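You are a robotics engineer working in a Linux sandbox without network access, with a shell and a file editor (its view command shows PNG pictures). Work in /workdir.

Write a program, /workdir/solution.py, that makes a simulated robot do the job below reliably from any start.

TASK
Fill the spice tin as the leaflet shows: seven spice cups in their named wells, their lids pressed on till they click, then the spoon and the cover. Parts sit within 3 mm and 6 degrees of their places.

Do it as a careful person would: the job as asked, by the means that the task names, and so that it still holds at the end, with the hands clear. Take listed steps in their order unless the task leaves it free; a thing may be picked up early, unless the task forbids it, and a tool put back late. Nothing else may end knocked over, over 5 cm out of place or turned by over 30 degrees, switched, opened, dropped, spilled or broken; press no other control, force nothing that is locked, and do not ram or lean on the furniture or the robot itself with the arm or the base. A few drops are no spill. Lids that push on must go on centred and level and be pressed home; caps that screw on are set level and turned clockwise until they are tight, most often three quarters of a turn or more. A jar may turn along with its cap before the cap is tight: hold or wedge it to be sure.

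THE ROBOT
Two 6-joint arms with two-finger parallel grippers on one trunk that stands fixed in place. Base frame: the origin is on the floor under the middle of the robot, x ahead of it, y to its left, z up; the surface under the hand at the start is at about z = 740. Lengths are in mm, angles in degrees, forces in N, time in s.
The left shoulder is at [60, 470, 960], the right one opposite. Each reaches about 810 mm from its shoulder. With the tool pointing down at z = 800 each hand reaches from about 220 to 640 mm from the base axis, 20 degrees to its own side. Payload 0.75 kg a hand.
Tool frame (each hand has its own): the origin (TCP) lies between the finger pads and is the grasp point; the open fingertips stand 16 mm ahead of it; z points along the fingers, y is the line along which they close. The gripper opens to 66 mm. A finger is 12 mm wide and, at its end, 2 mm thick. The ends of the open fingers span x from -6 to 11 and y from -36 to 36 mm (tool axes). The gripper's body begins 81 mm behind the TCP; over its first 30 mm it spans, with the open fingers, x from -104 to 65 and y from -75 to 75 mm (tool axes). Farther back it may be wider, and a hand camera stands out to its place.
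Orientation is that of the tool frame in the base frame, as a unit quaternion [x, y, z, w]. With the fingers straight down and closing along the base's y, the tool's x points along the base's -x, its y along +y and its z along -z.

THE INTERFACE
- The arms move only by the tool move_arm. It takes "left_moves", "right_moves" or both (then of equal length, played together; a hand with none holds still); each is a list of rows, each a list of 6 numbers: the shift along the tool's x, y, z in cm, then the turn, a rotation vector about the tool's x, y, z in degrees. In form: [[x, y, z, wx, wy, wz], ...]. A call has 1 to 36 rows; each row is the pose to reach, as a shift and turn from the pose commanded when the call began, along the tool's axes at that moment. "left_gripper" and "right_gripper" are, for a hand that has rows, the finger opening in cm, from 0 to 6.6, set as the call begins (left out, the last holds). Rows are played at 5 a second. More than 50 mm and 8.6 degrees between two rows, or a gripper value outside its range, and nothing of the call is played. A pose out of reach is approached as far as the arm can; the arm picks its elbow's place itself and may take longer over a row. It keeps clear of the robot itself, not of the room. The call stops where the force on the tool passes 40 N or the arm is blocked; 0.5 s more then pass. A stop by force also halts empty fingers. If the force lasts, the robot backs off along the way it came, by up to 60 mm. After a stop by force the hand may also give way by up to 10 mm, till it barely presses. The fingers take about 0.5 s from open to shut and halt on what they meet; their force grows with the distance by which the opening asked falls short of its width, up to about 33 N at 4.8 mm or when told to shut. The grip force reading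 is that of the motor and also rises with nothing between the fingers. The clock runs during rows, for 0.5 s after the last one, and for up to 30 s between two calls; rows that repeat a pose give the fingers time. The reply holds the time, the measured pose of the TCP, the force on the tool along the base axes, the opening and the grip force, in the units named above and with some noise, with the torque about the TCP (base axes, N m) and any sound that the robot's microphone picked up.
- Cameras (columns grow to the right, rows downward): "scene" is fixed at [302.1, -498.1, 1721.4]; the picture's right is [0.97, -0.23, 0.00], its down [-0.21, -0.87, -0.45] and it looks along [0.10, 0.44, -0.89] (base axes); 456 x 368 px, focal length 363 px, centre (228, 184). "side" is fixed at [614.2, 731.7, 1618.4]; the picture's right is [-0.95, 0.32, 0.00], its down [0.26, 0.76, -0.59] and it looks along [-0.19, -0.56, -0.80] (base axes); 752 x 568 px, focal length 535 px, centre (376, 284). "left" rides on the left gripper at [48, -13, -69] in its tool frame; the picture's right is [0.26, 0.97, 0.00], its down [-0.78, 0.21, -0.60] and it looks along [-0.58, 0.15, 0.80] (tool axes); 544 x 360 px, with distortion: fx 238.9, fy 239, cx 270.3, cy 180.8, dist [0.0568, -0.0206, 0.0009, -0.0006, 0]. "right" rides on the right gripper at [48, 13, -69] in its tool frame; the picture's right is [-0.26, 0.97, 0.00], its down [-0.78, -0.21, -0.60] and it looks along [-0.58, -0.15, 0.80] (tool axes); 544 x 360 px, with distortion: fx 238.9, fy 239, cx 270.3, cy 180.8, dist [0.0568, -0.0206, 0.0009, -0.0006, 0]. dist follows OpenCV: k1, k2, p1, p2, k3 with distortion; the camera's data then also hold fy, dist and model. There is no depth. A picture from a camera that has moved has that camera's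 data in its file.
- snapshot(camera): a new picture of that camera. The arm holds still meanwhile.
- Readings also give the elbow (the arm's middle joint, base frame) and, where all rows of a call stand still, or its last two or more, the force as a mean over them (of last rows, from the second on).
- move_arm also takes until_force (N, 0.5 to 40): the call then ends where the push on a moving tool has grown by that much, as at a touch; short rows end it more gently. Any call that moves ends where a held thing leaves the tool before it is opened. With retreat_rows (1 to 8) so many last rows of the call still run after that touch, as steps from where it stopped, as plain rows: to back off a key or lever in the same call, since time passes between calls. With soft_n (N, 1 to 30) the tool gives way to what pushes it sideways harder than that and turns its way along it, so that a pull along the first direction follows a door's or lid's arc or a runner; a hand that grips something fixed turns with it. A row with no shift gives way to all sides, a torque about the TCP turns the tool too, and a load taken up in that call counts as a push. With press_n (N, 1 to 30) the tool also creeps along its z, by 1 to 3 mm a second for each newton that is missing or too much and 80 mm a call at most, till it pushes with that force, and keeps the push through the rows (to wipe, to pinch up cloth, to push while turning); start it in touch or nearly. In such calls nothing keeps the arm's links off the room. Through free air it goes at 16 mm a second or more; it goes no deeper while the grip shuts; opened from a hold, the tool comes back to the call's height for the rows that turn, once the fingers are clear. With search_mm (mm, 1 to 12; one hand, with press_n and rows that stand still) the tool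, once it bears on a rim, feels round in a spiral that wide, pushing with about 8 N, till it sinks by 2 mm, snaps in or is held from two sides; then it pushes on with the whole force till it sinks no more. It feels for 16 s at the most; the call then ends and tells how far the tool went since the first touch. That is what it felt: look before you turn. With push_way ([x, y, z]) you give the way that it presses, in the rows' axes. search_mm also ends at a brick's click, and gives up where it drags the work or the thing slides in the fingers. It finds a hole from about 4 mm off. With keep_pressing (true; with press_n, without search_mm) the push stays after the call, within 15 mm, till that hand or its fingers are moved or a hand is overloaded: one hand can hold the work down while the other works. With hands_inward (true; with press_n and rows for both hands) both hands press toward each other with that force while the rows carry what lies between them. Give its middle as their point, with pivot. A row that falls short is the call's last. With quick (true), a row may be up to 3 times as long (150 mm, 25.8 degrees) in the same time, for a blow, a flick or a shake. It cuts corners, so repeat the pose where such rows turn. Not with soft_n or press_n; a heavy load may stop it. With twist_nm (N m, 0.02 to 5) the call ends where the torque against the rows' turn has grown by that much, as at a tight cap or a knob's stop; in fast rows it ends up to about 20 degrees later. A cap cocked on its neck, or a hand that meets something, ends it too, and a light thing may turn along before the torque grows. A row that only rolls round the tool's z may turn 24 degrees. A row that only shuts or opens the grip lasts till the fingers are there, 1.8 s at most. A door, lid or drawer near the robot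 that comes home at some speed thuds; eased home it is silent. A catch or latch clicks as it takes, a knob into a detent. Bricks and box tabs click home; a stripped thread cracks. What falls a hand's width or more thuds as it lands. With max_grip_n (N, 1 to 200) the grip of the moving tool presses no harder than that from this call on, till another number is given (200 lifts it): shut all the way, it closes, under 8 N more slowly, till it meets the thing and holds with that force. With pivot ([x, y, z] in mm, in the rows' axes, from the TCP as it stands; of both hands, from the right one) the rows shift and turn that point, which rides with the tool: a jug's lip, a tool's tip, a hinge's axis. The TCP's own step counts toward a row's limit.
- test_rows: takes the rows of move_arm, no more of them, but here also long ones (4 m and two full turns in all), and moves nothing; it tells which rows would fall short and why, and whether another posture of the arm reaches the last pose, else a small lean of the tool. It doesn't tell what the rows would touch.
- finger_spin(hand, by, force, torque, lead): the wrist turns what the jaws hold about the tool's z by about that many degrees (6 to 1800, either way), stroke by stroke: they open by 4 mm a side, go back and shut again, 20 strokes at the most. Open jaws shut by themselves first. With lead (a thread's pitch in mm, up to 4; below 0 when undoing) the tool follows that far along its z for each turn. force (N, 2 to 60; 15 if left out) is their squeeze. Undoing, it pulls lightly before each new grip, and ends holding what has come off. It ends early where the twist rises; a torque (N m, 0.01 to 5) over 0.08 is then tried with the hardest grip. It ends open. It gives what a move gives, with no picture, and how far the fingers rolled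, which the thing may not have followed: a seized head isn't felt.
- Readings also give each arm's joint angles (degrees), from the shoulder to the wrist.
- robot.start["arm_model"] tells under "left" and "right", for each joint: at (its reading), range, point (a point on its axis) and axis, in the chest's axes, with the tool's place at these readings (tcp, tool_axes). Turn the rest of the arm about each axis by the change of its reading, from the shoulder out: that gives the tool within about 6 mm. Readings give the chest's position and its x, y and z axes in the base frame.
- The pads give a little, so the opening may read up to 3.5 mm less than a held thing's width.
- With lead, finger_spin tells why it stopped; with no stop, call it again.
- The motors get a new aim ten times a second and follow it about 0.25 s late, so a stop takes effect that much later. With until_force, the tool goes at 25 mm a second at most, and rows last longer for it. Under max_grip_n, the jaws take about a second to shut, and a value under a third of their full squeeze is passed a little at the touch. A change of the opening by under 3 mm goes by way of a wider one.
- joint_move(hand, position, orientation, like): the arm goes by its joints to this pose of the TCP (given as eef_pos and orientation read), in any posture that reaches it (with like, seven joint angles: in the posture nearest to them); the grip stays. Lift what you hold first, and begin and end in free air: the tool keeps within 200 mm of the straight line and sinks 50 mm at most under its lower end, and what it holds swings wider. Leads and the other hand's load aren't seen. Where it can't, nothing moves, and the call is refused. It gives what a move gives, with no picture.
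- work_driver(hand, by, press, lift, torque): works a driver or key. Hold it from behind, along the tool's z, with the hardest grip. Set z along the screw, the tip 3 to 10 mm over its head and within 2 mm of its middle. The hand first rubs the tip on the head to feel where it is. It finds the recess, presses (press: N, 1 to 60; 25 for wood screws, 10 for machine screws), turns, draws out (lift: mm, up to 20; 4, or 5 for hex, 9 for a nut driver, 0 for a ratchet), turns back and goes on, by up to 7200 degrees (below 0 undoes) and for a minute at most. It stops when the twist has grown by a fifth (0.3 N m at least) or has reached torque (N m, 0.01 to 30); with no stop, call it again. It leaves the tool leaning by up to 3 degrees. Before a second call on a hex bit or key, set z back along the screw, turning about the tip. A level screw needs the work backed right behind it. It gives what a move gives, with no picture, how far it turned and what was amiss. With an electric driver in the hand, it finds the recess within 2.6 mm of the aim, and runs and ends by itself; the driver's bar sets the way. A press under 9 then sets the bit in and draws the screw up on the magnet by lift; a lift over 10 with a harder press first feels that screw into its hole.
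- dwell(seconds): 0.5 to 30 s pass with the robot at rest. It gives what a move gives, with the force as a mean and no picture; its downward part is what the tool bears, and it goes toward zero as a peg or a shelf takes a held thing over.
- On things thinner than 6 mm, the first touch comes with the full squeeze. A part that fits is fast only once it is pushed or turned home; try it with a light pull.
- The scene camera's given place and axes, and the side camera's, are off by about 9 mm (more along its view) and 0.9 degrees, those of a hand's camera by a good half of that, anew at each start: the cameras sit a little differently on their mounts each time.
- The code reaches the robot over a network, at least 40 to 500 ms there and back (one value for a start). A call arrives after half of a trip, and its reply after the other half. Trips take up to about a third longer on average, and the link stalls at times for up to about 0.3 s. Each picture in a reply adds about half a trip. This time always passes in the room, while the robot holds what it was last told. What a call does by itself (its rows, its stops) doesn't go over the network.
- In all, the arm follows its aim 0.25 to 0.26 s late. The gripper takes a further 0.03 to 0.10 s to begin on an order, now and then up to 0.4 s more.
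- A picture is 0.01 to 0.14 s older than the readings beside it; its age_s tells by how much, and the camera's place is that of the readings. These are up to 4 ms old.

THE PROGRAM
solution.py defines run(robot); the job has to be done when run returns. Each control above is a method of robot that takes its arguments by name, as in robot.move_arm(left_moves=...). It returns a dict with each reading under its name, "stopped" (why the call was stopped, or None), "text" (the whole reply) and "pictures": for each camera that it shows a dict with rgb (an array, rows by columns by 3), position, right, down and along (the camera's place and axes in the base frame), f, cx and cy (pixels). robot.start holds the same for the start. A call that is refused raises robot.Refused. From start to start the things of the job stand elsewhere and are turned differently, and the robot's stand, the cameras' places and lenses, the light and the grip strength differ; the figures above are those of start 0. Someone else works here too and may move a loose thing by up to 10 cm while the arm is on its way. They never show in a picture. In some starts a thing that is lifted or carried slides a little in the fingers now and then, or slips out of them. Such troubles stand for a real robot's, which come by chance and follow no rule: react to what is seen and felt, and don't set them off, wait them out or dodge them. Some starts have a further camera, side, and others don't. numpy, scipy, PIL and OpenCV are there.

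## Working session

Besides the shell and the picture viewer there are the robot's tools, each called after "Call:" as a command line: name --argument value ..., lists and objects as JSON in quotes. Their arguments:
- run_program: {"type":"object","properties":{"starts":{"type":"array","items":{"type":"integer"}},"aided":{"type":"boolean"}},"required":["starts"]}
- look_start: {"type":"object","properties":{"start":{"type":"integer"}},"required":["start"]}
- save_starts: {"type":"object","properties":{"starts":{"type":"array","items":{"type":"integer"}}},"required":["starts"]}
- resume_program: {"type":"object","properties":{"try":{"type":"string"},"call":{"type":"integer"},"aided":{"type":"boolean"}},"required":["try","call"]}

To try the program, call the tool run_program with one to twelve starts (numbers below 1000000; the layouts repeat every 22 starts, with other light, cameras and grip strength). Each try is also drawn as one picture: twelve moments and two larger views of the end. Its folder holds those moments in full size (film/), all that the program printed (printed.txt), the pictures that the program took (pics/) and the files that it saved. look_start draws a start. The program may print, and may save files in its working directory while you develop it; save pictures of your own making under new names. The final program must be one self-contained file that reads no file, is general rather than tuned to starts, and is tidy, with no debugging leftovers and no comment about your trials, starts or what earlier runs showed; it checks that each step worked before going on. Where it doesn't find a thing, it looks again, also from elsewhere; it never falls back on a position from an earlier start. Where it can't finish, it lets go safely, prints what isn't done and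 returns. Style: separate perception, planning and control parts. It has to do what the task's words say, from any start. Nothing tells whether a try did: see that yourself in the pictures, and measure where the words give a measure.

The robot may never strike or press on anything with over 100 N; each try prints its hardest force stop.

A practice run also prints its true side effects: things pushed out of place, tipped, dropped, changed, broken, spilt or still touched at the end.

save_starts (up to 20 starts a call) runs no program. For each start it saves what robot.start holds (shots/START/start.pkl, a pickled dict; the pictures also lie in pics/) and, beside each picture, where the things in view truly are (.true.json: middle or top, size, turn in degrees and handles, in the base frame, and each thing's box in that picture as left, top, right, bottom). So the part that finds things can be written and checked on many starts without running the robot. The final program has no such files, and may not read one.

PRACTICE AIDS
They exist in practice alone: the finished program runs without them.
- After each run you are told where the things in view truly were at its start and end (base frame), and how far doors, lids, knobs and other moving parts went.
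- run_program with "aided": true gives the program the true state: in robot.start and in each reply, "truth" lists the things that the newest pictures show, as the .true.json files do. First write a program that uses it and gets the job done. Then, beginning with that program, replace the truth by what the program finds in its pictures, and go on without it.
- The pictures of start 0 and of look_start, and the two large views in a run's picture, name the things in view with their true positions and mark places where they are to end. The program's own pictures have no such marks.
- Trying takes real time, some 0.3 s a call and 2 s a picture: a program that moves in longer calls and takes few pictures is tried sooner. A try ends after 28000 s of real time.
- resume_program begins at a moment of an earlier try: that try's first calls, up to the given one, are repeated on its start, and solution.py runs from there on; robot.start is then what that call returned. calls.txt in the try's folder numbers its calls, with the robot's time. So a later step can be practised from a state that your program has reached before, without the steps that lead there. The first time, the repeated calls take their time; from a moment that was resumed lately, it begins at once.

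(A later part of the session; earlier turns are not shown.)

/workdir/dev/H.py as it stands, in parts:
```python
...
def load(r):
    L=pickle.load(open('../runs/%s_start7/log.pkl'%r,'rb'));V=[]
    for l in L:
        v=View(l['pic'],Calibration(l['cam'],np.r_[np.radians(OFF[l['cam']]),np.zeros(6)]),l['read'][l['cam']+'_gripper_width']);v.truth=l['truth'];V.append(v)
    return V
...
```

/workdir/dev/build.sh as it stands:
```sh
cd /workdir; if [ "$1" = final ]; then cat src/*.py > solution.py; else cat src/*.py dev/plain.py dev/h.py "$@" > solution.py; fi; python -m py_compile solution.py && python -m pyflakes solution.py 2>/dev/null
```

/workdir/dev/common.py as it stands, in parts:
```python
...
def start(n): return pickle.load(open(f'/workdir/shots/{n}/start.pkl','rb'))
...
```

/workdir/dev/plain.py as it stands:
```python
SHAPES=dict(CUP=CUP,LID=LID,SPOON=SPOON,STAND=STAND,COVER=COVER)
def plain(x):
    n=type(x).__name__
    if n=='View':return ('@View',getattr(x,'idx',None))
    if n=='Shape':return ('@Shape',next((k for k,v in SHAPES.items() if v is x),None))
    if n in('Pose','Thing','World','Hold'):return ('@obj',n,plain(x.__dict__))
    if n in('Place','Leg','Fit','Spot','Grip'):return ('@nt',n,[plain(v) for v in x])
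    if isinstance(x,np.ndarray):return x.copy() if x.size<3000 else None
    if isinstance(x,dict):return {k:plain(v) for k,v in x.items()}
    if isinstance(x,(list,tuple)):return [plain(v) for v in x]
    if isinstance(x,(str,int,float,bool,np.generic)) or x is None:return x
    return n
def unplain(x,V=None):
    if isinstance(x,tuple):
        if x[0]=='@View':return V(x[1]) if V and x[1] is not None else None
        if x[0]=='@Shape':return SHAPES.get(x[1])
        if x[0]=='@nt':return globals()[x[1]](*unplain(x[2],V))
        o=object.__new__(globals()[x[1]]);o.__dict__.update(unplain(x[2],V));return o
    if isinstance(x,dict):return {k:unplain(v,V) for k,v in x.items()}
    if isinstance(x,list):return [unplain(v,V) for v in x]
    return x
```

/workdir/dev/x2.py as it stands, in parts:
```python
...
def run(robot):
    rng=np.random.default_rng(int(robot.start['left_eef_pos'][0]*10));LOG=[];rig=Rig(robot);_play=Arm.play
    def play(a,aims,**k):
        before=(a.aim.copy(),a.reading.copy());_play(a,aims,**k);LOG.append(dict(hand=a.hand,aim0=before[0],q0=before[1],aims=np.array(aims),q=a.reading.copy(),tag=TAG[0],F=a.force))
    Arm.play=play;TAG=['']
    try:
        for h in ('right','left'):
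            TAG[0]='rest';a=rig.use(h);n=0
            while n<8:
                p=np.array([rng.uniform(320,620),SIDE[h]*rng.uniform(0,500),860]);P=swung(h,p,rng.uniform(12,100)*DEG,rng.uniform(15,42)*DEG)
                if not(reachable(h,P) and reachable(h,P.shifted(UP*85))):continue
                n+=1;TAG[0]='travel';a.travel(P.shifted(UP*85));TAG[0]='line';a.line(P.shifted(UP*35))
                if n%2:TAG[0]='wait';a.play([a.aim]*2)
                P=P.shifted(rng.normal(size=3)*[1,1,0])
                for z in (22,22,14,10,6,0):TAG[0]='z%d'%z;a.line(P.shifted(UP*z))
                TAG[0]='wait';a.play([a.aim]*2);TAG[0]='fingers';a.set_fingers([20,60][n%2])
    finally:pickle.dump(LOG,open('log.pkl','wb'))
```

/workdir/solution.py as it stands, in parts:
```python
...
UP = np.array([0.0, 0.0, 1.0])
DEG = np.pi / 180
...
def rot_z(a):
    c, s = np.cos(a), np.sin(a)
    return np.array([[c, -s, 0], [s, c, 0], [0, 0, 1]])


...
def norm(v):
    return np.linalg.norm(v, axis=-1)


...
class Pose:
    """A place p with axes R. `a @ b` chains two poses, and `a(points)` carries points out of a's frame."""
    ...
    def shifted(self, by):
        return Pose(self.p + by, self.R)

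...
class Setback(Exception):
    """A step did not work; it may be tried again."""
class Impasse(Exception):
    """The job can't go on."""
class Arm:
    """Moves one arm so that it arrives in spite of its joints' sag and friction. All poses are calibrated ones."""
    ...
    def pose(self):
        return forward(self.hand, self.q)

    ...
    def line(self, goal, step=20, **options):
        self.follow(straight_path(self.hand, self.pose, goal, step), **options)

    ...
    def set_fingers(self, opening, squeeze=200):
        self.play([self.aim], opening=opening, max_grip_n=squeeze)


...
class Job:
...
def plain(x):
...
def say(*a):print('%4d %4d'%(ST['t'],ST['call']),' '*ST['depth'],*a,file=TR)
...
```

```bash
cd /workdir; ls -la dev; cat dev/S.py; grep -l "Setback" runs/01[4-9]*/printed.txt | while read f; do echo "$f: $(cut -c1-90 $f | tr '\n' '|')"; done
```

```text
total 196
drwxr-xr-x  2 agent agent 4096 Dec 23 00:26 .
drwxr-xr-x 10 agent agent 4096 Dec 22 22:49 ..
-rw-r--r--  1 agent agent  627 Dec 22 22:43 H.py
-rw-r--r--  1 agent agent 1902 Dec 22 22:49 S.py
-rw-r--r--  1 agent agent 4298 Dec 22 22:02 arm0.py
-rw-r--r--  1 agent agent 4148 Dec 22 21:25 base.py
-rw-r--r--  1 agent agent  210 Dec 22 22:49 build.sh
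-rw-r--r--  1 agent agent 1507 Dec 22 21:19 common.py
-rw-r--r--  1 agent agent  365 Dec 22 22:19 ed.py
-rw-r--r--  1 agent agent 1209 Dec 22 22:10 fing.py
-rw-r--r--  1 agent agent 4148 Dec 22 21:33 fit0.py
-rw-r--r--  1 agent agent 2127 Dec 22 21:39 fit1.py
-rw-r--r--  1 agent agent 3686 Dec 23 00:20 h.py
-rw-r--r--  1 agent agent 2002 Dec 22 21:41 kin.py
-rw-r--r--  1 agent agent   33 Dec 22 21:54 last.sh
-rw-r--r--  1 agent agent 1171 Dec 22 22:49 plain.py
-rw-r--r--  1 agent agent  607 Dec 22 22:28 recal.py
-rw-r--r--  1 agent agent 1526 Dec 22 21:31 rz.py
-rw-r--r--  1 agent agent  452 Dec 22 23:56 sl.py
-rw-r--r--  1 agent agent  934 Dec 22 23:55 st.py
-rw-r--r--  1 agent agent  462 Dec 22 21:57 t.py
-rw-r--r--  1 agent agent  984 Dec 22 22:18 t1.py
-rw-r--r--  1 agent agent  986 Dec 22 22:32 t10.py
-rw-r--r--  1 agent agent  769 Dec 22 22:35 t11.py
-rw-r--r--  1 agent agent 2337 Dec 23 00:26 t12.py
-rw-r--r--  1 agent agent  831 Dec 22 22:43 t13.py
-rw-r--r--  1 agent agent 1035 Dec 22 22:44 t14.py
-rw-r--r--  1 agent agent 1247 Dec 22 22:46 t15.py
-rw-r--r--  1 agent agent  636 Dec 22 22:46 t16.py
-rw-r--r--  1 agent agent  729 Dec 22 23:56 t17.py
-rw-r--r--  1 agent agent 1125 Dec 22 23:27 t18.py
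-rw-r--r--  1 agent agent 1575 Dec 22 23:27 t19.py
-rw-r--r--  1 agent agent  917 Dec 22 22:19 t2.py
-rw-r--r--  1 agent agent 1062 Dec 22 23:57 t20.py
-rw-r--r--  1 agent agent 1096 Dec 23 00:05 t21.py
-rw-r--r--  1 agent agent 1262 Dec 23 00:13 t22.py
-rw-r--r--  1 agent agent 1774 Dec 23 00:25 t23.py
-rw-r--r--  1 agent agent  570 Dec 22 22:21 t3.py
-rw-r--r--  1 agent agent  993 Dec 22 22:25 t4.py
-rw-r--r--  1 agent agent 1791 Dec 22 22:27 t5.py
-rw-r--r--  1 agent agent  496 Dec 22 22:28 t6.py
-rw-r--r--  1 agent agent 1541 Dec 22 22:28 t7.py
-rw-r--r--  1 agent agent 1444 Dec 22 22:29 t8.py
-rw-r--r--  1 agent agent 1189 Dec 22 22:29 t9.py
-rw-r--r--  1 agent agent 2483 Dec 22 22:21 x.py
-rw-r--r--  1 agent agent 1146 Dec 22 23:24 x2.py
import glob,pickle,time,sys
from common import save,grid,truth,start
for _f in sorted(glob.glob('/workdir/src/*.py')):exec(compile(open(_f).read(),_f,'exec'))
np.set_printoptions(precision=2,suppress=True,linewidth=200)
def draw(v,edges,s=2,box=None,free=None):
    im=v.image*(.6+.4*(v.free if free is None else free)[...,None]);im=cv2.resize(im,None,fx=s,fy=s,interpolation=2).clip(0,255).astype(np.uint8)
    if len(edges):
        for u in v.project(edges[:,0] if edges.ndim==3 else edges):
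            x,y=np.round((u+.5)*s-.5).astype(int)
            if 0<=x<im.shape[1] and 0<=y<im.shape[0]:im[y,x]=(255,0,255) ; im[y:y+1+(s>2),x:x+1+(s>2)]=(255,0,255)
    if box is not None:
        c,h=box;u=v.project(c);im=cv2.getRectSubPix(im,(int(2*h*s),int(2*h*s)),(float(round(u[0]*s))+.5,float(round(u[1]*s))+.5))
    return im
def data(pat='012_*'):
    for f in sorted(glob.glob('/workdir/runs/%s/log.pkl'%pat),key=lambda f:int(f.split('start')[1].split('/')[0])):
        L,T,E,tin=pickle.load(open(f,'rb'));C={h:Calibration(h,E[h]) for h in HANDS};V=[]
        for l in L:v=View(l['pic'],C[l['hand']],l['opening']);v.tag=l['tag'];v.truth=l['truth'];v.hand=l['hand'];V.append(v)
        yield int(f.split('start')[1].split('/')[0]),V,T,Pose(*tin)
exec(open('/workdir/dev/plain.py').read())
class Log:
    def __init__(s,name):
        s.name=name;d=pickle.load(open('/workdir/runs/%s/ev.pkl'%name,'rb'));s.ev,s.pics=d['ev'],d['pics'];s.C={h:Calibration(h,d['errors'][h]) for h in HANDS}
    def view(s,i):
        l=s.pics[i];p=dict(l['pic']);p['rgb']=cv2.imdecode(np.frombuffer(p['rgb'],np.uint8),1);v=View(p,s.C[l['hand']],l['opening']);v.truth=l['truth'];v.idx=i;v.hand=l['hand'];return v
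    def events(s,name):
        for e in s.ev:
            if e['name']==name:yield unplain(e,s.view)
def logs(pat):
    for f in sorted(glob.glob('/workdir/runs/%s/ev.pkl'%pat)):yield Log(f.split('/')[-2])
runs/017_start18/printed.txt: Setback: the fingers met something on their way down.|The tin is filled and covered.|
runs/017_start9/printed.txt: Setback: the lid is not where it was.|Setback: the lid is not where it was.|Setback: the lid is not where it was.|Setback: the lid is not where it was.|Setback: the lid is not where it was.|Setback: the lid is not where it was.|Setback: the lid is not where it was.|Setback: the lid is not where it was.|Setback: the lid is not where it was.|Setback: the lid is not where it was.|Setback: the lid is not where it was.|Setback: the lid is not where it was.|Setback: the lid is not where it was.|Setback: the lid is not where it was.|Setback: the lid is not where it was.|The tin is filled and covered.|
runs/018_start121/printed.txt: Setback: the chilli cup is not where it was.|The tin is filled and covered.|
runs/018_start124/printed.txt: Setback: the move stopped: stopped in row 11 (right hand): the held thing left the tool; t|Setback: the move stopped: stopped in row 9 (left hand): the held thing left the tool; the|The tin is filled and covered.|
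runs/018_start127/printed.txt: Setback: the lid is not where it was.|Setback: the lid is not where it was.|The tin is filled and covered.|
runs/018_start129/printed.txt: Setback: the move stopped: stopped in row 10 (left hand): the held thing left the tool; th|The tin is filled and covered.|
runs/019_start147/printed.txt: Setback: the garam masala cup is not where it was.|Setback: the move stopped: stopped in row 8 (left hand): the held thing left the tool; the|Setback: the move stopped: stopped in row 9 (left hand): the held thing left the tool; the|The tin is filled and covered.|
runs/019_start148/printed.txt: Setback: the cardamom cup is not where it was.|The tin is filled and covered.|
runs/019_start152/printed.txt: Setback: the move stopped: stopped in row 10 (left hand): the held thing left the tool; th|The tin is filled and covered.|
runs/019_start154/printed.txt: Setback: the mustard cup is not where it was.|The tin is filled and covered.|
```

View /workdir/runs/019_start154/film.png

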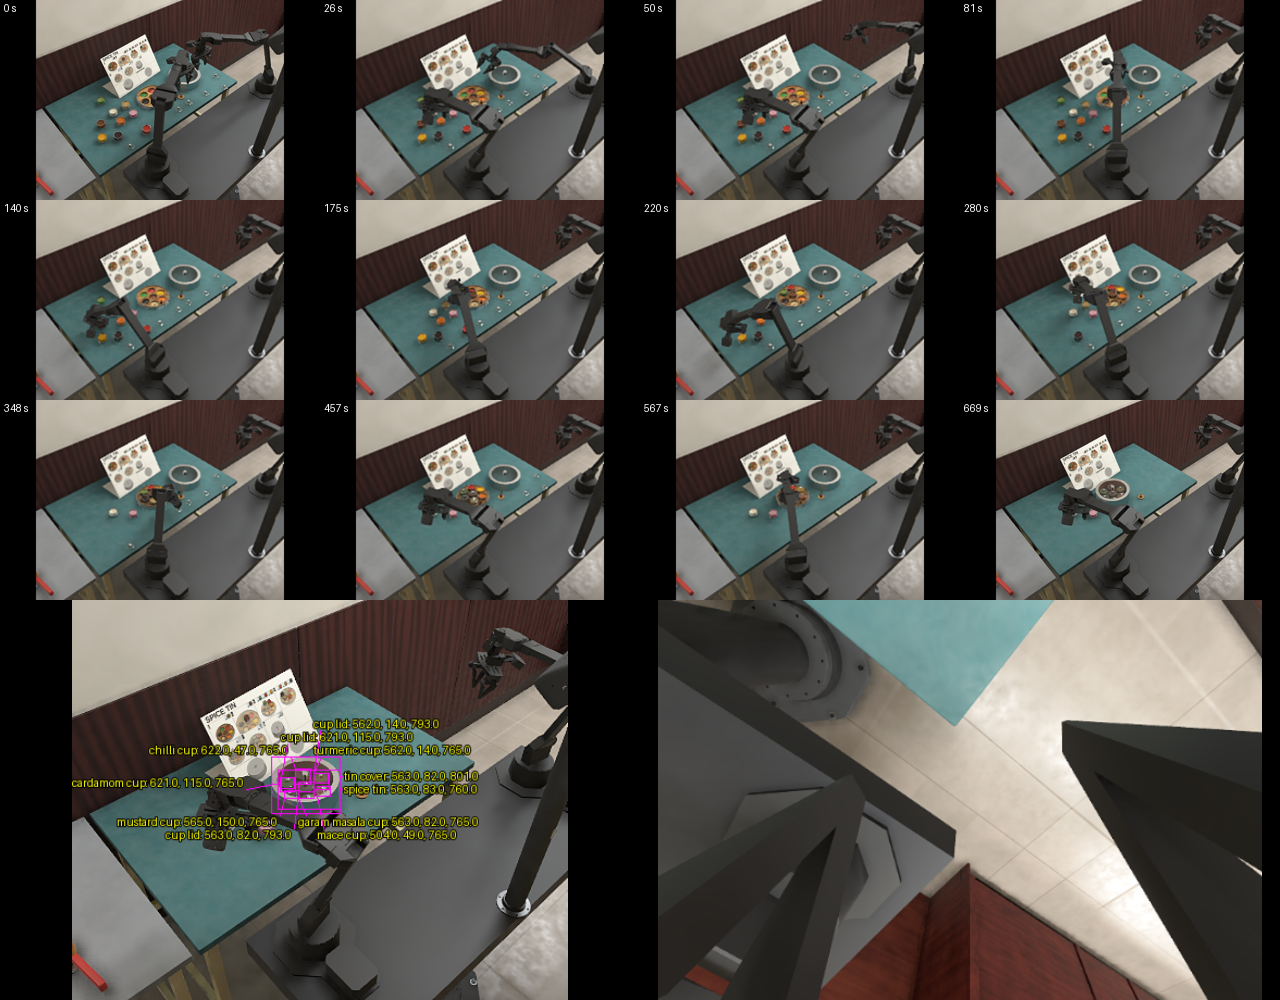

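```bash
cd /workdir
python - <<'E'
import pickle
d={k:[float(x) for x in pickle.load(open('/workdir/shots/%d/start.pkl'%k,'rb'))['left_eef_pos']] for k in range(22)}
open('/workdir/dev/keys.py','w').write('KEYS=%r\n'%d)
print(d)
E
cat > dev/f.py <<'E'
# faults: {(shape, nth put of that shape): (kind, arg)}
PLANS={
0:{('CUP',3):('tin',(60,-50,0)),('LID',3):('tin',(-70,60,0)),('SPOON',1):('tin',(-30,-80,10)),('COVER',1):('tin',(-60,60,0))},
1:{('CUP',1):('tin',(-90,0,20)),('CUP',6):('tin',(0,90,-15)),('LID',6):('tin',(0,-90,15)),('SPOON',1):('tin',(0,60,-10)),('COVER',1):('tin',(0,-30,0))},
3:{('LID',1):('slip',6),('LID',4):('slip',6),('LID',7):('slip',11),('COVER',1):('slip',5)},
4:{('SPOON',1):('slip',6)},
6:{('CUP',2):('impasse',0)},
7:{('CUP',2):('blind',0),('LID',2):('blind',0),('SPOON',1):('blind',0),('COVER',1):('blind',0)},
11:{('CUP',2):('off',(5,0,0)),('CUP',5):('off',(0,5,0)),('LID',2):('off',(4,0,0)),('LID',5):('off',(0,-4,0)),('SPOON',1):('off',(0,7,0)),('COVER',1):('off',(6,0,0))},
12:{('CUP',2):('slip',12),('CUP',5):('slip',-1)},
}
FT=dict(n={},now=None,blind=0,off=None)
_put=Job.put
def put(j):
    k=plain(j.hold.thing.shape)[1];FT['n'][k]=FT['n'].get(k,0)+1;f=FT['plan'].get((k,FT['n'][k]));FT['now']=f
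    if f:
        say('## FAULT',f)
        if f[0]=='tin':j.world.tin=Pose(j.world.tin.p+[f[1][0],f[1][1],0],rot_z(f[1][2]*DEG)@j.world.tin.R)
        if f[0]=='blind':FT['blind']=2
    return _put(j)
Job.put=put
_follow=Arm.follow
def follow(a,path,**k):
    f=FT['now']
    if f and f[0]=='slip':
        FT['now']=None;_follow(a,path[:f[1]],**k);a.set_fingers(min(a.opening+6,66));a.line(a.pose.shifted(UP*20));a.set_fingers(0,20);a.in_step=False;raise Setback('injected slip')
    return _follow(a,path,**k)
Arm.follow=follow
_aim=Job.take_aim
def take_aim(j):
    f,FT['now']=FT['now'],None
    if f and f[0]=='impasse':raise Impasse('injected')
    g=_aim(j)
    return g.shifted(np.array(f[1])) if f and f[0]=='off' else g
Job.take_aim=take_aim
_tt=track_tin
def track_tin(*a):
    if FT['blind']:FT['blind']-=1;return None
    return _tt(*a)
_run2=run
def run(robot):
    k=min(KEYS,key=lambda k:norm(np.array(KEYS[k])-robot.start['left_eef_pos']));FT['plan']=PLANS.get(k,{});say('start',k);_run2(robot)
E
sh dev/build.sh dev/keys.py dev/f.py; wc -l solution.py; for s in 147 148 154; do grep -B6 -A12 "not where" runs/019_start$s/trace.txt | grep -E "GRASP|MOVED|CLOSE_IN" | cut -c1-120; done
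```

```text
{0: [318.1, 156.0, 1063.2], 1: [262.3, 123.1, 1080.4], 2: [327.3, 134.8, 1022.8], 3: [368.3, 196.7, 1006.4], 4: [359.8, 211.5, 991.6], 5: [277.5, 81.1, 1077.0], 6: [457.6, 358.9, 984.2], 7: [336.2, 107.9, 1002.9], 8: [319.8, 152.7, 1063.7], 9: [363.0, 278.2, 975.0], 10: [284.4, 49.9, 1064.7], 11: [457.4, 303.3, 985.2], 12: [362.9, 206.5, 996.7], 13: [450.2, 324.4, 1014.9], 14: [335.3, 111.9, 1025.2], 15: [337.4, 103.7, 989.4], 16: [367.6, 199.4, 1010.0], 17: [331.3, 124.3, 1023.0], 18: [329.3, 129.2, 1046.5], 19: [342.8, 85.1, 1004.7], 20: [336.8, 106.0, 998.5], 21: [300.1, 188.5, 1079.8]}
1915 solution.py
 505  189   GRASP garam masala[328.1  37.6 740. ] leg(right c3 l28 h110>70 tin)
 511  194   CLOSE_IN garam masala[328.1  37.6 740. ] leg(right c3 l28 h104>70 tin)
 512  196    MOVED garam masala [328.1  37.6 740. ] [379.3  90.7 740. ]
 512  196   CLOSE_IN garam masala[379.   90.3 740. ] leg(left c4 l28 h-104>-71 tin)
 522  199   GRASP garam masala[378.9  91.6 740. ] leg(left c4 l28 h-104>-71 tin)
 168   83   GRASP cardamom[681.6 360.7 740. ] leg(left c7 l28 h-40>-64 tin)
 173   88   CLOSE_IN cardamom[681.6 360.7 740. ] leg(left c7 l28 h-40>-64 tin)
 174   90    MOVED cardamom [681.6 360.7 740. ] [637.5 335.8 740. ]
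 174   90   CLOSE_IN cardamom[637.5 336.1 740. ] leg(left c7 l33 h-61>-76 tin)
 177   92   GRASP cardamom[637.7 335.9 740. ] leg(left c7 l33 h-61>-76 tin)
 308  188   GRASP mustard[428.2 465.2 740. ] leg(left c5 l28 h-79>-93 tin)
 313  193   CLOSE_IN mustard[428.2 465.2 740. ] leg(left c5 l28 h-79>-93 tin)
 315  195    MOVED mustard [428.2 465.2 740. ] [521.9 467.7 740. ]
 315  195   CLOSE_IN mustard[521.5 467.5 740. ] leg(left c5 l28 h-66>-93 tin)
 317  197   GRASP mustard[520.6 467.5 740. ] leg(left c5 l28 h-66>-93 tin)
```

Call:
run_program --starts '[0,1,3,4,6,7,11,12]' --aided true

```text
start 0: the program ran to its end; ended at 719 s after 433 calls; force stops 0; side effects: none; picture: runs/020_start0/film.png
truly, at the start (base frame, mm): spice tin middle [560.0, 84.0, 760.0], turned -90.0 degrees; garam masala cup middle [573.0, 494.0, 761.0], turned 113.0 degrees; turmeric cup middle [476.0, 548.0, 761.0], turned -6.0 degrees; chilli cup middle [351.0, 309.0, 761.0], turned 8.0 degrees; cardamom cup middle [754.0, 382.0, 761.0], turned -99.0 degrees; mustard cup middle [422.0, 469.0, 761.0], turned -3.0 degrees; coriander cup middle [608.0, 280.0, 761.0], turned -20.0 degrees; mace cup middle [513.0, 387.0, 761.0], turned 93.0 degrees; spice spoon middle [438.0, -70.0, 774.0], turned -90.0 degrees; tin cover middle [550.0, -210.0, 787.0], turned -90.0 degrees; cup lid middle [354.0, 202.0, 751.0], turned 163.0 degrees; cup lid middle [331.0, 451.0, 751.0], turned -104.0 degrees; cup lid middle [363.0, 28.0, 751.0], turned -63.0 degrees; cup lid middle [365.0, -68.0, 751.0], turned -81.0 degrees; cup lid middle [351.0, -223.0, 751.0], turned -105.0 degrees; cup lid middle [304.0, -372.0, 751.0], turned 114.0 degrees
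truly, at the end (base frame, mm): spice tin middle [560.0, 85.0, 760.0], turned -90.0 degrees; garam masala cup middle [561.0, 84.0, 765.0], turned 103.0 degrees; turmeric cup middle [560.0, 17.0, 765.0], turned -4.0 degrees; chilli cup middle [618.0, 50.0, 765.0], turned 35.0 degrees; cardamom cup middle [619.0, 118.0, 765.0], turned -143.0 degrees; mustard cup middle [560.0, 153.0, 765.0], turned -17.0 degrees; coriander cup middle [501.0, 118.0, 765.0], turned -49.0 degrees; mace cup middle [502.0, 51.0, 765.0], turned 115.0 degrees; spice spoon middle [471.0, 85.0, 786.0], turned -89.0 degrees; tin cover middle [560.0, 85.0, 801.0], turned -106.0 degrees; cup lid middle [619.0, 118.0, 793.0], turned -155.0 degrees; cup lid middle [618.0, 50.0, 793.0], turned -77.0 degrees; cup lid middle [560.0, 153.0, 793.0], turned -28.0 degrees; cup lid middle [561.0, 84.0, 793.0], turned -58.0 degrees; cup lid middle [501.0, 118.0, 793.0], turned -135.0 degrees; cup lid middle [560.0, 17.0, 793.0], turned 66.0 degrees
Setback: the chilli cup did not arrive over its place.
Setback: the lid is not where it was.
Setback: the lid did not arrive over its place.
Setback: the spoon did not arrive over its place.
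Setback: the cover did not arrive over its place.
The tin is filled and covered.

start 1: the program ran to its end; ended at 774 s after 422 calls; force stops 0; side effects: none; picture: runs/020_start1/film.png
truly, at the start (base frame, mm): spice tin middle [557.0, 55.0, 760.0], turned -97.0 degrees; garam masala cup middle [373.0, 478.0, 761.0], turned -61.0 degrees; turmeric cup middle [670.0, 425.0, 761.0], turned -24.0 degrees; chilli cup middle [365.0, 173.0, 761.0], turned -69.0 degrees; cardamom cup middle [525.0, 531.0, 761.0], turned -149.0 degrees; mustard cup middle [464.0, 345.0, 761.0], turned 127.0 degrees; coriander cup middle [417.0, 259.0, 761.0], turned 108.0 degrees; mace cup middle [464.0, 441.0, 761.0], turned -119.0 degrees; spice spoon middle [437.0, -117.0, 774.0], turned -95.0 degrees; tin cover middle [603.0, -228.0, 787.0], turned -90.0 degrees; cup lid middle [336.0, 346.0, 751.0], turned -112.0 degrees; cup lid middle [360.0, 44.0, 751.0], turned -13.0 degrees; cup lid middle [353.0, -57.0, 751.0], turned -41.0 degrees; cup lid middle [438.0, -231.0, 751.0], turned -169.0 degrees; cup lid middle [481.0, -411.0, 751.0], turned 117.0 degrees; cup lid middle [358.0, -290.0, 751.0], turned 2.0 degrees
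truly, at the end (base frame, mm): spice tin middle [557.0, 54.0, 760.0], turned -97.0 degrees; garam masala cup middle [556.0, 54.0, 765.0], turned -43.0 degrees; turmeric cup middle [548.0, -14.0, 765.0], turned -39.0 degrees; chilli cup middle [611.0, 12.0, 765.0], turned -29.0 degrees; cardamom cup middle [619.0, 81.0, 765.0], turned -169.0 degrees; mustard cup middle [565.0, 121.0, 765.0], turned 121.0 degrees; coriander cup middle [503.0, 95.0, 765.0], turned 116.0 degrees; mace cup middle [495.0, 28.0, 765.0], turned -124.0 degrees; spice spoon middle [468.0, 66.0, 786.0], turned -97.0 degrees; tin cover middle [557.0, 54.0, 801.0], turned -97.0 degrees; cup lid middle [611.0, 12.0, 793.0], turned -67.0 degrees; cup lid middle [619.0, 81.0, 793.0], turned 43.0 degrees; cup lid middle [565.0, 121.0, 793.0], turned -15.0 degrees; cup lid middle [556.0, 54.0, 793.0], turned -177.0 degrees; cup lid middle [548.0, -14.0, 793.0], turned 105.0 degrees; cup lid middle [495.0, 28.0, 793.0], turned -40.0 degrees
Setback: the garam masala cup did not arrive over its place.
Setback: the mace cup is not where it was.
Setback: the mace cup did not arrive over its place.
Setback: the lid did not arrive over its place.
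Setback: the spoon did not arrive over its place.
Setback: the cover did not arrive over its place.
The tin is filled and covered.

start 3: the program ran to its end; ended at 865 s after 500 calls; force stops 0; side effects: none; picture: runs/020_start3/film.png
truly, at the start (base frame, mm): spice tin middle [432.0, 56.0, 760.0], turned -96.0 degrees; garam masala cup middle [411.0, 367.0, 761.0], turned 149.0 degrees; turmeric cup middle [525.0, 517.0, 761.0], turned -149.0 degrees; chilli cup middle [285.0, 265.0, 761.0], turned 150.0 degrees; cardamom cup middle [239.0, 384.0, 761.0], turned 103.0 degrees; mustard cup middle [323.0, 394.0, 761.0], turned 22.0 degrees; coriander cup middle [517.0, 402.0, 761.0], turned -82.0 degrees; mace cup middle [403.0, 501.0, 761.0], turned 156.0 degrees; spice spoon middle [335.0, -152.0, 774.0], turned -90.0 degrees; tin cover middle [485.0, -269.0, 787.0], turned -93.0 degrees; cup lid middle [249.0, 141.0, 751.0], turned -30.0 degrees; cup lid middle [251.0, 49.0, 751.0], turned -68.0 degrees; cup lid middle [242.0, -51.0, 751.0], turned -86.0 degrees; cup lid middle [263.0, -146.0, 751.0], turned -88.0 degrees; cup lid middle [259.0, -268.0, 751.0], turned 157.0 degrees; cup lid middle [246.0, -423.0, 751.0], turned 5.0 degrees
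truly, at the end (base frame, mm): spice tin middle [433.0, 54.0, 760.0], turned -96.0 degrees; garam masala cup middle [433.0, 54.0, 765.0], turned 179.0 degrees; turmeric cup middle [427.0, -13.0, 765.0], turned 153.0 degrees; chilli cup middle [487.0, 14.0, 765.0], turned -148.0 degrees; cardamom cup middle [495.0, 81.0, 765.0], turned -176.0 degrees; mustard cup middle [440.0, 121.0, 765.0], turned 31.0 degrees; coriander cup middle [377.0, 95.0, 765.0], turned -100.0 degrees; mace cup middle [371.0, 25.0, 765.0], turned 126.0 degrees; spice spoon middle [344.0, 64.0, 786.0], turned -96.0 degrees; tin cover middle [433.0, 53.0, 801.0], turned -97.0 degrees; cup lid middle [495.0, 81.0, 793.0], turned 43.0 degrees; cup lid middle [377.0, 95.0, 793.0], turned -57.0 degrees; cup lid middle [440.0, 121.0, 793.0], turned -46.0 degrees; cup lid middle [371.0, 25.0, 793.0], turned -108.0 degrees; cup lid middle [427.0, -13.0, 793.0], turned 103.0 degrees; cup lid middle [487.0, 14.0, 793.0], turned -56.0 degrees
Setback: injected slip.
Setback: the lid is not where it was.
Setback: injected slip.
Setback: injected slip.
Setback: injected slip.
The tin is filled and covered.

start 4: the program ran to its end; ended at 885 s after 433 calls; force stops 0; side effects: none; picture: runs/020_start4/film.png
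truly, at the start (base frame, mm): spice tin middle [517.0, 71.0, 760.0], turned -93.0 degrees; garam masala cup middle [341.0, 250.0, 761.0], turned -91.0 degrees; turmeric cup middle [360.0, 447.0, 761.0], turned 180.0 degrees; chilli cup middle [353.0, 355.0, 761.0], turned 85.0 degrees; cardamom cup middle [277.0, 447.0, 761.0], turned 89.0 degrees; mustard cup middle [470.0, 516.0, 761.0], turned -178.0 degrees; coriander cup middle [721.0, 305.0, 761.0], turned 84.0 degrees; mace cup middle [642.0, 457.0, 761.0], turned -98.0 degrees; spice spoon middle [404.0, -106.0, 774.0], turned -99.0 degrees; tin cover middle [500.0, -260.0, 787.0], turned -90.0 degrees; cup lid middle [468.0, 354.0, 751.0], turned 152.0 degrees; cup lid middle [343.0, 148.0, 751.0], turned 96.0 degrees; cup lid middle [246.0, 33.0, 751.0], turned -106.0 degrees; cup lid middle [326.0, -113.0, 751.0], turned -65.0 degrees; cup lid middle [330.0, -232.0, 751.0], turned -30.0 degrees; cup lid middle [329.0, -349.0, 751.0], turned -131.0 degrees
truly, at the end (base frame, mm): spice tin middle [518.0, 70.0, 760.0], turned -93.0 degrees; garam masala cup middle [518.0, 70.0, 765.0], turned -57.0 degrees; turmeric cup middle [514.0, 2.0, 765.0], turned -148.0 degrees; chilli cup middle [575.0, 32.0, 765.0], turned 132.0 degrees; cardamom cup middle [580.0, 101.0, 765.0], turned 175.0 degrees; mustard cup middle [522.0, 138.0, 765.0], turned 157.0 degrees; coriander cup middle [462.0, 107.0, 765.0], turned 26.0 degrees; mace cup middle [458.0, 39.0, 765.0], turned -142.0 degrees; spice spoon middle [429.0, 75.0, 786.0], turned -94.0 degrees; tin cover middle [519.0, 70.0, 801.0], turned -102.0 degrees; cup lid middle [522.0, 138.0, 793.0], turned 174.0 degrees; cup lid middle [518.0, 70.0, 793.0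], turned 146.0 degrees; cup lid middle [575.0, 32.0, 793.0], turned -37.0 degrees; cup lid middle [580.0, 101.0, 793.0], turned -35.0 degrees; cup lid middle [462.0, 107.0, 793.0], turned -34.0 degrees; cup lid middle [458.0, 39.0, 793.0], turned -169.0 degrees
Setback: the mace cup is not where it was.
Setback: injected slip.
The tin is filled and covered.

start 6: the program ran to its end; ended at 218 s after 101 calls; force stops 0; side effects: none; picture: runs/020_start6/film.png
truly, at the start (base frame, mm): spice tin middle [470.0, 150.0, 760.0], turned -93.0 degrees; garam masala cup middle [538.0, 324.0, 761.0], turned -1.0 degrees; turmeric cup middle [354.0, 435.0, 761.0], turned -90.0 degrees; chilli cup middle [619.0, 453.0, 761.0], turned -129.0 degrees; cardamom cup middle [262.0, 320.0, 761.0], turned 90.0 degrees; mustard cup middle [414.0, 564.0, 761.0], turned 57.0 degrees; coriander cup middle [586.0, 578.0, 761.0], turned -39.0 degrees; mace cup middle [262.0, 429.0, 761.0], turned -124.0 degrees; spice spoon middle [347.0, -65.0, 774.0], turned -73.0 degrees; tin cover middle [548.0, -240.0, 787.0], turned 90.0 degrees; cup lid middle [292.0, 231.0, 751.0], turned -78.0 degrees; cup lid middle [370.0, -149.0, 751.0], turned 31.0 degrees; cup lid middle [247.0, -123.0, 751.0], turned 65.0 degrees; cup lid middle [300.0, -241.0, 751.0], turned -87.0 degrees; cup lid middle [325.0, -368.0, 751.0], turned 32.0 degrees; black salt cup middle [413.0, 340.0, 761.0], turned 0.0 degrees
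truly, at the end (base frame, mm): spice tin middle [470.0, 150.0, 760.0], turned -93.0 degrees; garam masala cup middle [469.0, 150.0, 765.0], turned -15.0 degrees; turmeric cup middle [354.0, 435.0, 761.0], turned -90.0 degrees; chilli cup middle [619.0, 453.0, 761.0], turned -129.0 degrees; cardamom cup middle [273.0, 312.0, 761.0], turned 119.0 degrees; mustard cup middle [414.0, 564.0, 761.0], turned 57.0 degrees; coriander cup middle [586.0, 578.0, 761.0], turned -39.0 degrees; mace cup middle [262.0, 429.0, 761.0], turned -124.0 degrees; spice spoon middle [347.0, -65.0, 774.0], turned -73.0 degrees; tin cover middle [548.0, -240.0, 787.0], turned 90.0 degrees; cup lid middle [292.0, 231.0, 751.0], turned -78.0 degrees; cup lid middle [370.0, -149.0, 751.0], turned 31.0 degrees; cup lid middle [247.0, -123.0, 751.0], turned 65.0 degrees; cup lid middle [300.0, -241.0, 751.0], turned -87.0 degrees; cup lid middle [325.0, -368.0, 751.0], turned 32.0 degrees; black salt cup middle [413.0, 340.0, 761.0], turned 0.0 degrees
Giving up: injected.
Not done: the cardamom cup is not in its well; the chilli cup is not in its well; the turmeric cup is not in its well; the mace cup is not in its well; the coriander cup is not in its well; the mustard cup is not in its well; the garam masala cup has no lid on; the cardamom cup has no lid on; the chilli cup has no lid on; the turmeric cup has no lid on; the mace cup has no lid on; the coriander cup has no lid on; the mustard cup has no lid on; the spoon is not in its socket; the cover is not on

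start 7: the program ran to its end; ended at 842 s after 573 calls; force stops 0; side effects: none; picture: runs/020_start7/film.png
truly, at the start (base frame, mm): spice tin middle [438.0, 40.0, 760.0], turned -90.0 degrees; garam masala cup middle [271.0, 349.0, 761.0], turned 134.0 degrees; turmeric cup middle [608.0, 425.0, 761.0], turned 95.0 degrees; chilli cup middle [234.0, 200.0, 761.0], turned -130.0 degrees; cardamom cup middle [418.0, 367.0, 761.0], turned -107.0 degrees; mustard cup middle [679.0, 322.0, 761.0], turned 26.0 degrees; coriander cup middle [546.0, 222.0, 761.0], turned -130.0 degrees; mace cup middle [471.0, 475.0, 761.0], turned -128.0 degrees; spice spoon middle [360.0, -118.0, 774.0], turned -85.0 degrees; tin cover middle [450.0, -260.0, 787.0], turned -90.0 degrees; cup lid middle [324.0, 226.0, 751.0], turned 170.0 degrees; cup lid middle [241.0, 61.0, 751.0], turned -77.0 degrees; cup lid middle [242.0, -58.0, 751.0], turned 41.0 degrees; cup lid middle [260.0, -140.0, 751.0], turned -90.0 degrees; cup lid middle [276.0, -276.0, 751.0], turned -92.0 degrees; cup lid middle [476.0, -460.0, 751.0], turned -119.0 degrees
truly, at the end (base frame, mm): spice tin middle [438.0, 39.0, 760.0], turned -90.0 degrees; garam masala cup middle [439.0, 39.0, 765.0], turned -176.0 degrees; turmeric cup middle [439.0, -28.0, 765.0], turned 35.0 degrees; chilli cup middle [497.0, 6.0, 765.0], turned -47.0 degrees; cardamom cup middle [498.0, 73.0, 765.0], turned -93.0 degrees; mustard cup middle [439.0, 107.0, 765.0], turned -22.0 degrees; coriander cup middle [380.0, 73.0, 765.0], turned -143.0 degrees; mace cup middle [379.0, 6.0, 765.0], turned -154.0 degrees; spice spoon middle [358.0, -78.0, 745.0], turned 129.0 degrees; tin cover middle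 [450.0, -260.0, 787.0], turned -90.0 degrees; cup lid middle [498.0, 73.0, 793.0], turned -135.0 degrees; cup lid middle [439.0, 107.0, 793.0], turned -31.0 degrees; cup lid middle [380.0, 73.0, 793.0], turned 72.0 degrees; cup lid middle [379.0, 6.0, 793.0], turned 169.0 degrees; cup lid middle [439.0, -28.0, 793.0], turned -121.0 degrees; cup lid middle [439.0, 39.0, 793.0], turned -116.0 degrees
Setback: the tin was lost from sight.
Setback: the cardamom cup is not where it was.
Setback: the tin was lost from sight.
Setback: the spoon does not go in.
Giving up: the spoon won't go to its place.
Not done: the spoon is not in its socket; the cover is not on

start 11: the program ran to its end; ended at 916 s after 551 calls; force stops 0; side effects: none; picture: runs/020_start11/film.png
truly, at the start (base frame, mm): spice tin middle [480.0, 159.0, 760.0], turned 91.0 degrees; garam masala cup middle [445.0, 575.0, 761.0], turned -109.0 degrees; turmeric cup middle [662.0, 514.0, 761.0], turned -116.0 degrees; chilli cup middle [392.0, 456.0, 761.0], turned -142.0 degrees; cardamom cup middle [553.0, 555.0, 761.0], turned 91.0 degrees; mustard cup middle [553.0, 331.0, 761.0], turned 88.0 degrees; coriander cup middle [384.0, 340.0, 761.0], turned 54.0 degrees; mace cup middle [295.0, 440.0, 761.0], turned -165.0 degrees; spice spoon middle [460.0, -15.0, 774.0], turned -112.0 degrees; tin cover middle [511.0, -187.0, 787.0], turned 95.0 degrees; cup lid middle [316.0, 222.0, 751.0], turned 87.0 degrees; cup lid middle [305.0, 138.0, 751.0], turned -82.0 degrees; cup lid middle [315.0, 57.0, 751.0], turned -76.0 degrees; cup lid middle [300.0, -25.0, 751.0], turned -84.0 degrees; cup lid middle [330.0, -142.0, 751.0], turned -93.0 degrees; cup lid middle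 [331.0, -252.0, 751.0], turned 26.0 degrees
truly, at the end (base frame, mm): spice tin middle [480.0, 162.0, 760.0], turned 91.0 degrees; garam masala cup middle [480.0, 162.0, 765.0], turned -131.0 degrees; turmeric cup middle [480.0, 230.0, 765.0], turned 159.0 degrees; chilli cup middle [420.0, 195.0, 765.0], turned -120.0 degrees; cardamom cup middle [422.0, 127.0, 765.0], turned 20.0 degrees; mustard cup middle [480.0, 94.0, 765.0], turned 8.0 degrees; coriander cup middle [539.0, 130.0, 765.0], turned 148.0 degrees; mace cup middle [538.0, 197.0, 765.0], turned -125.0 degrees; spice spoon middle [569.0, 164.0, 786.0], turned -89.0 degrees; tin cover middle [481.0, 163.0, 801.0], turned 97.0 degrees; cup lid middle [539.0, 130.0, 793.0], turned 156.0 degrees; cup lid middle [538.0, 197.0, 793.0], turned -10.0 degrees; cup lid middle [420.0, 195.0, 793.0], turned -71.0 degrees; cup lid middle [480.0, 162.0, 793.0], turned -50.0 degrees; cup lid middle [480.0, 230.0, 793.0], turned -93.0 degrees; cup lid middle [480.0, 94.0, 793.0], turned -20.0 degrees
Setback: the lid does not go in.
Setback: the spoon did not arrive over its place.
The tin is filled and covered.

start 12: the program ran to its end; ended at 285 s after 150 calls; force stops 0; side effects: none; picture: runs/020_start12/film.png
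truly, at the start (base frame, mm): spice tin middle [501.0, 100.0, 760.0], turned -87.0 degrees; garam masala cup middle [461.0, 375.0, 761.0], turned 134.0 degrees; turmeric cup middle [651.0, 378.0, 761.0], turned -8.0 degrees; chilli cup middle [380.0, 366.0, 761.0], turned -3.0 degrees; cardamom cup middle [553.0, 516.0, 761.0], turned -50.0 degrees; mustard cup middle [296.0, 532.0, 761.0], turned 46.0 degrees; coriander cup middle [590.0, 286.0, 761.0], turned -71.0 degrees; mace cup middle [327.0, 210.0, 761.0], turned 35.0 degrees; spice spoon middle [389.0, -86.0, 774.0], turned -86.0 degrees; tin cover middle [547.0, -192.0, 787.0], turned 178.0 degrees; cup lid middle [281.0, 361.0, 751.0], turned 169.0 degrees; cup lid middle [313.0, 60.0, 751.0], turned -74.0 degrees; cup lid middle [297.0, -84.0, 751.0], turned -130.0 degrees; cup lid middle [307.0, -384.0, 751.0], turned 139.0 degrees; cup lid middle [360.0, -193.0, 751.0], turned 177.0 degrees; cup lid middle [319.0, -277.0, 751.0], turned 98.0 degrees
truly, at the end (base frame, mm): spice tin middle [501.0, 100.0, 760.0], turned -87.0 degrees; garam masala cup middle [502.0, 101.0, 765.0], turned -169.0 degrees; turmeric cup middle [656.0, 377.0, 761.0], turned -9.0 degrees; chilli cup middle [380.0, 366.0, 761.0], turned -3.0 degrees; cardamom cup middle [516.0, 601.0, 767.0], turned 133.0 degrees; mustard cup middle [296.0, 532.0, 761.0], turned 46.0 degrees; coriander cup middle [590.0, 286.0, 761.0], turned -71.0 degrees; mace cup middle [327.0, 210.0, 761.0], turned 35.0 degrees; spice spoon middle [389.0, -86.0, 774.0], turned -86.0 degrees; tin cover middle [547.0, -192.0, 787.0], turned 178.0 degrees; cup lid middle [281.0, 361.0, 751.0], turned 169.0 degrees; cup lid middle [313.0, 60.0,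 751.0], turned -74.0 degrees; cup lid middle [297.0, -84.0, 751.0], turned -130.0 degrees; cup lid middle [307.0, -384.0, 751.0], turned 139.0 degrees; cup lid middle [360.0, -193.0, 751.0], turned 177.0 degrees; cup lid middle [319.0, -277.0, 751.0], turned 98.0 degrees
Setback: injected slip.
Giving up: the cardamom cup is not to be found.
Not done: the cardamom cup is not in its well; the chilli cup is not in its well; the turmeric cup is not in its well; the mace cup is not in its well; the coriander cup is not in its well; the mustard cup is not in its well; the garam masala cup has no lid on; the cardamom cup has no lid on; the chilli cup has no lid on; the turmeric cup has no lid on; the mace cup has no lid on; the coriander cup has no lid on; the mustard cup has no lid on; the spoon is not in its socket; the cover is not on
```

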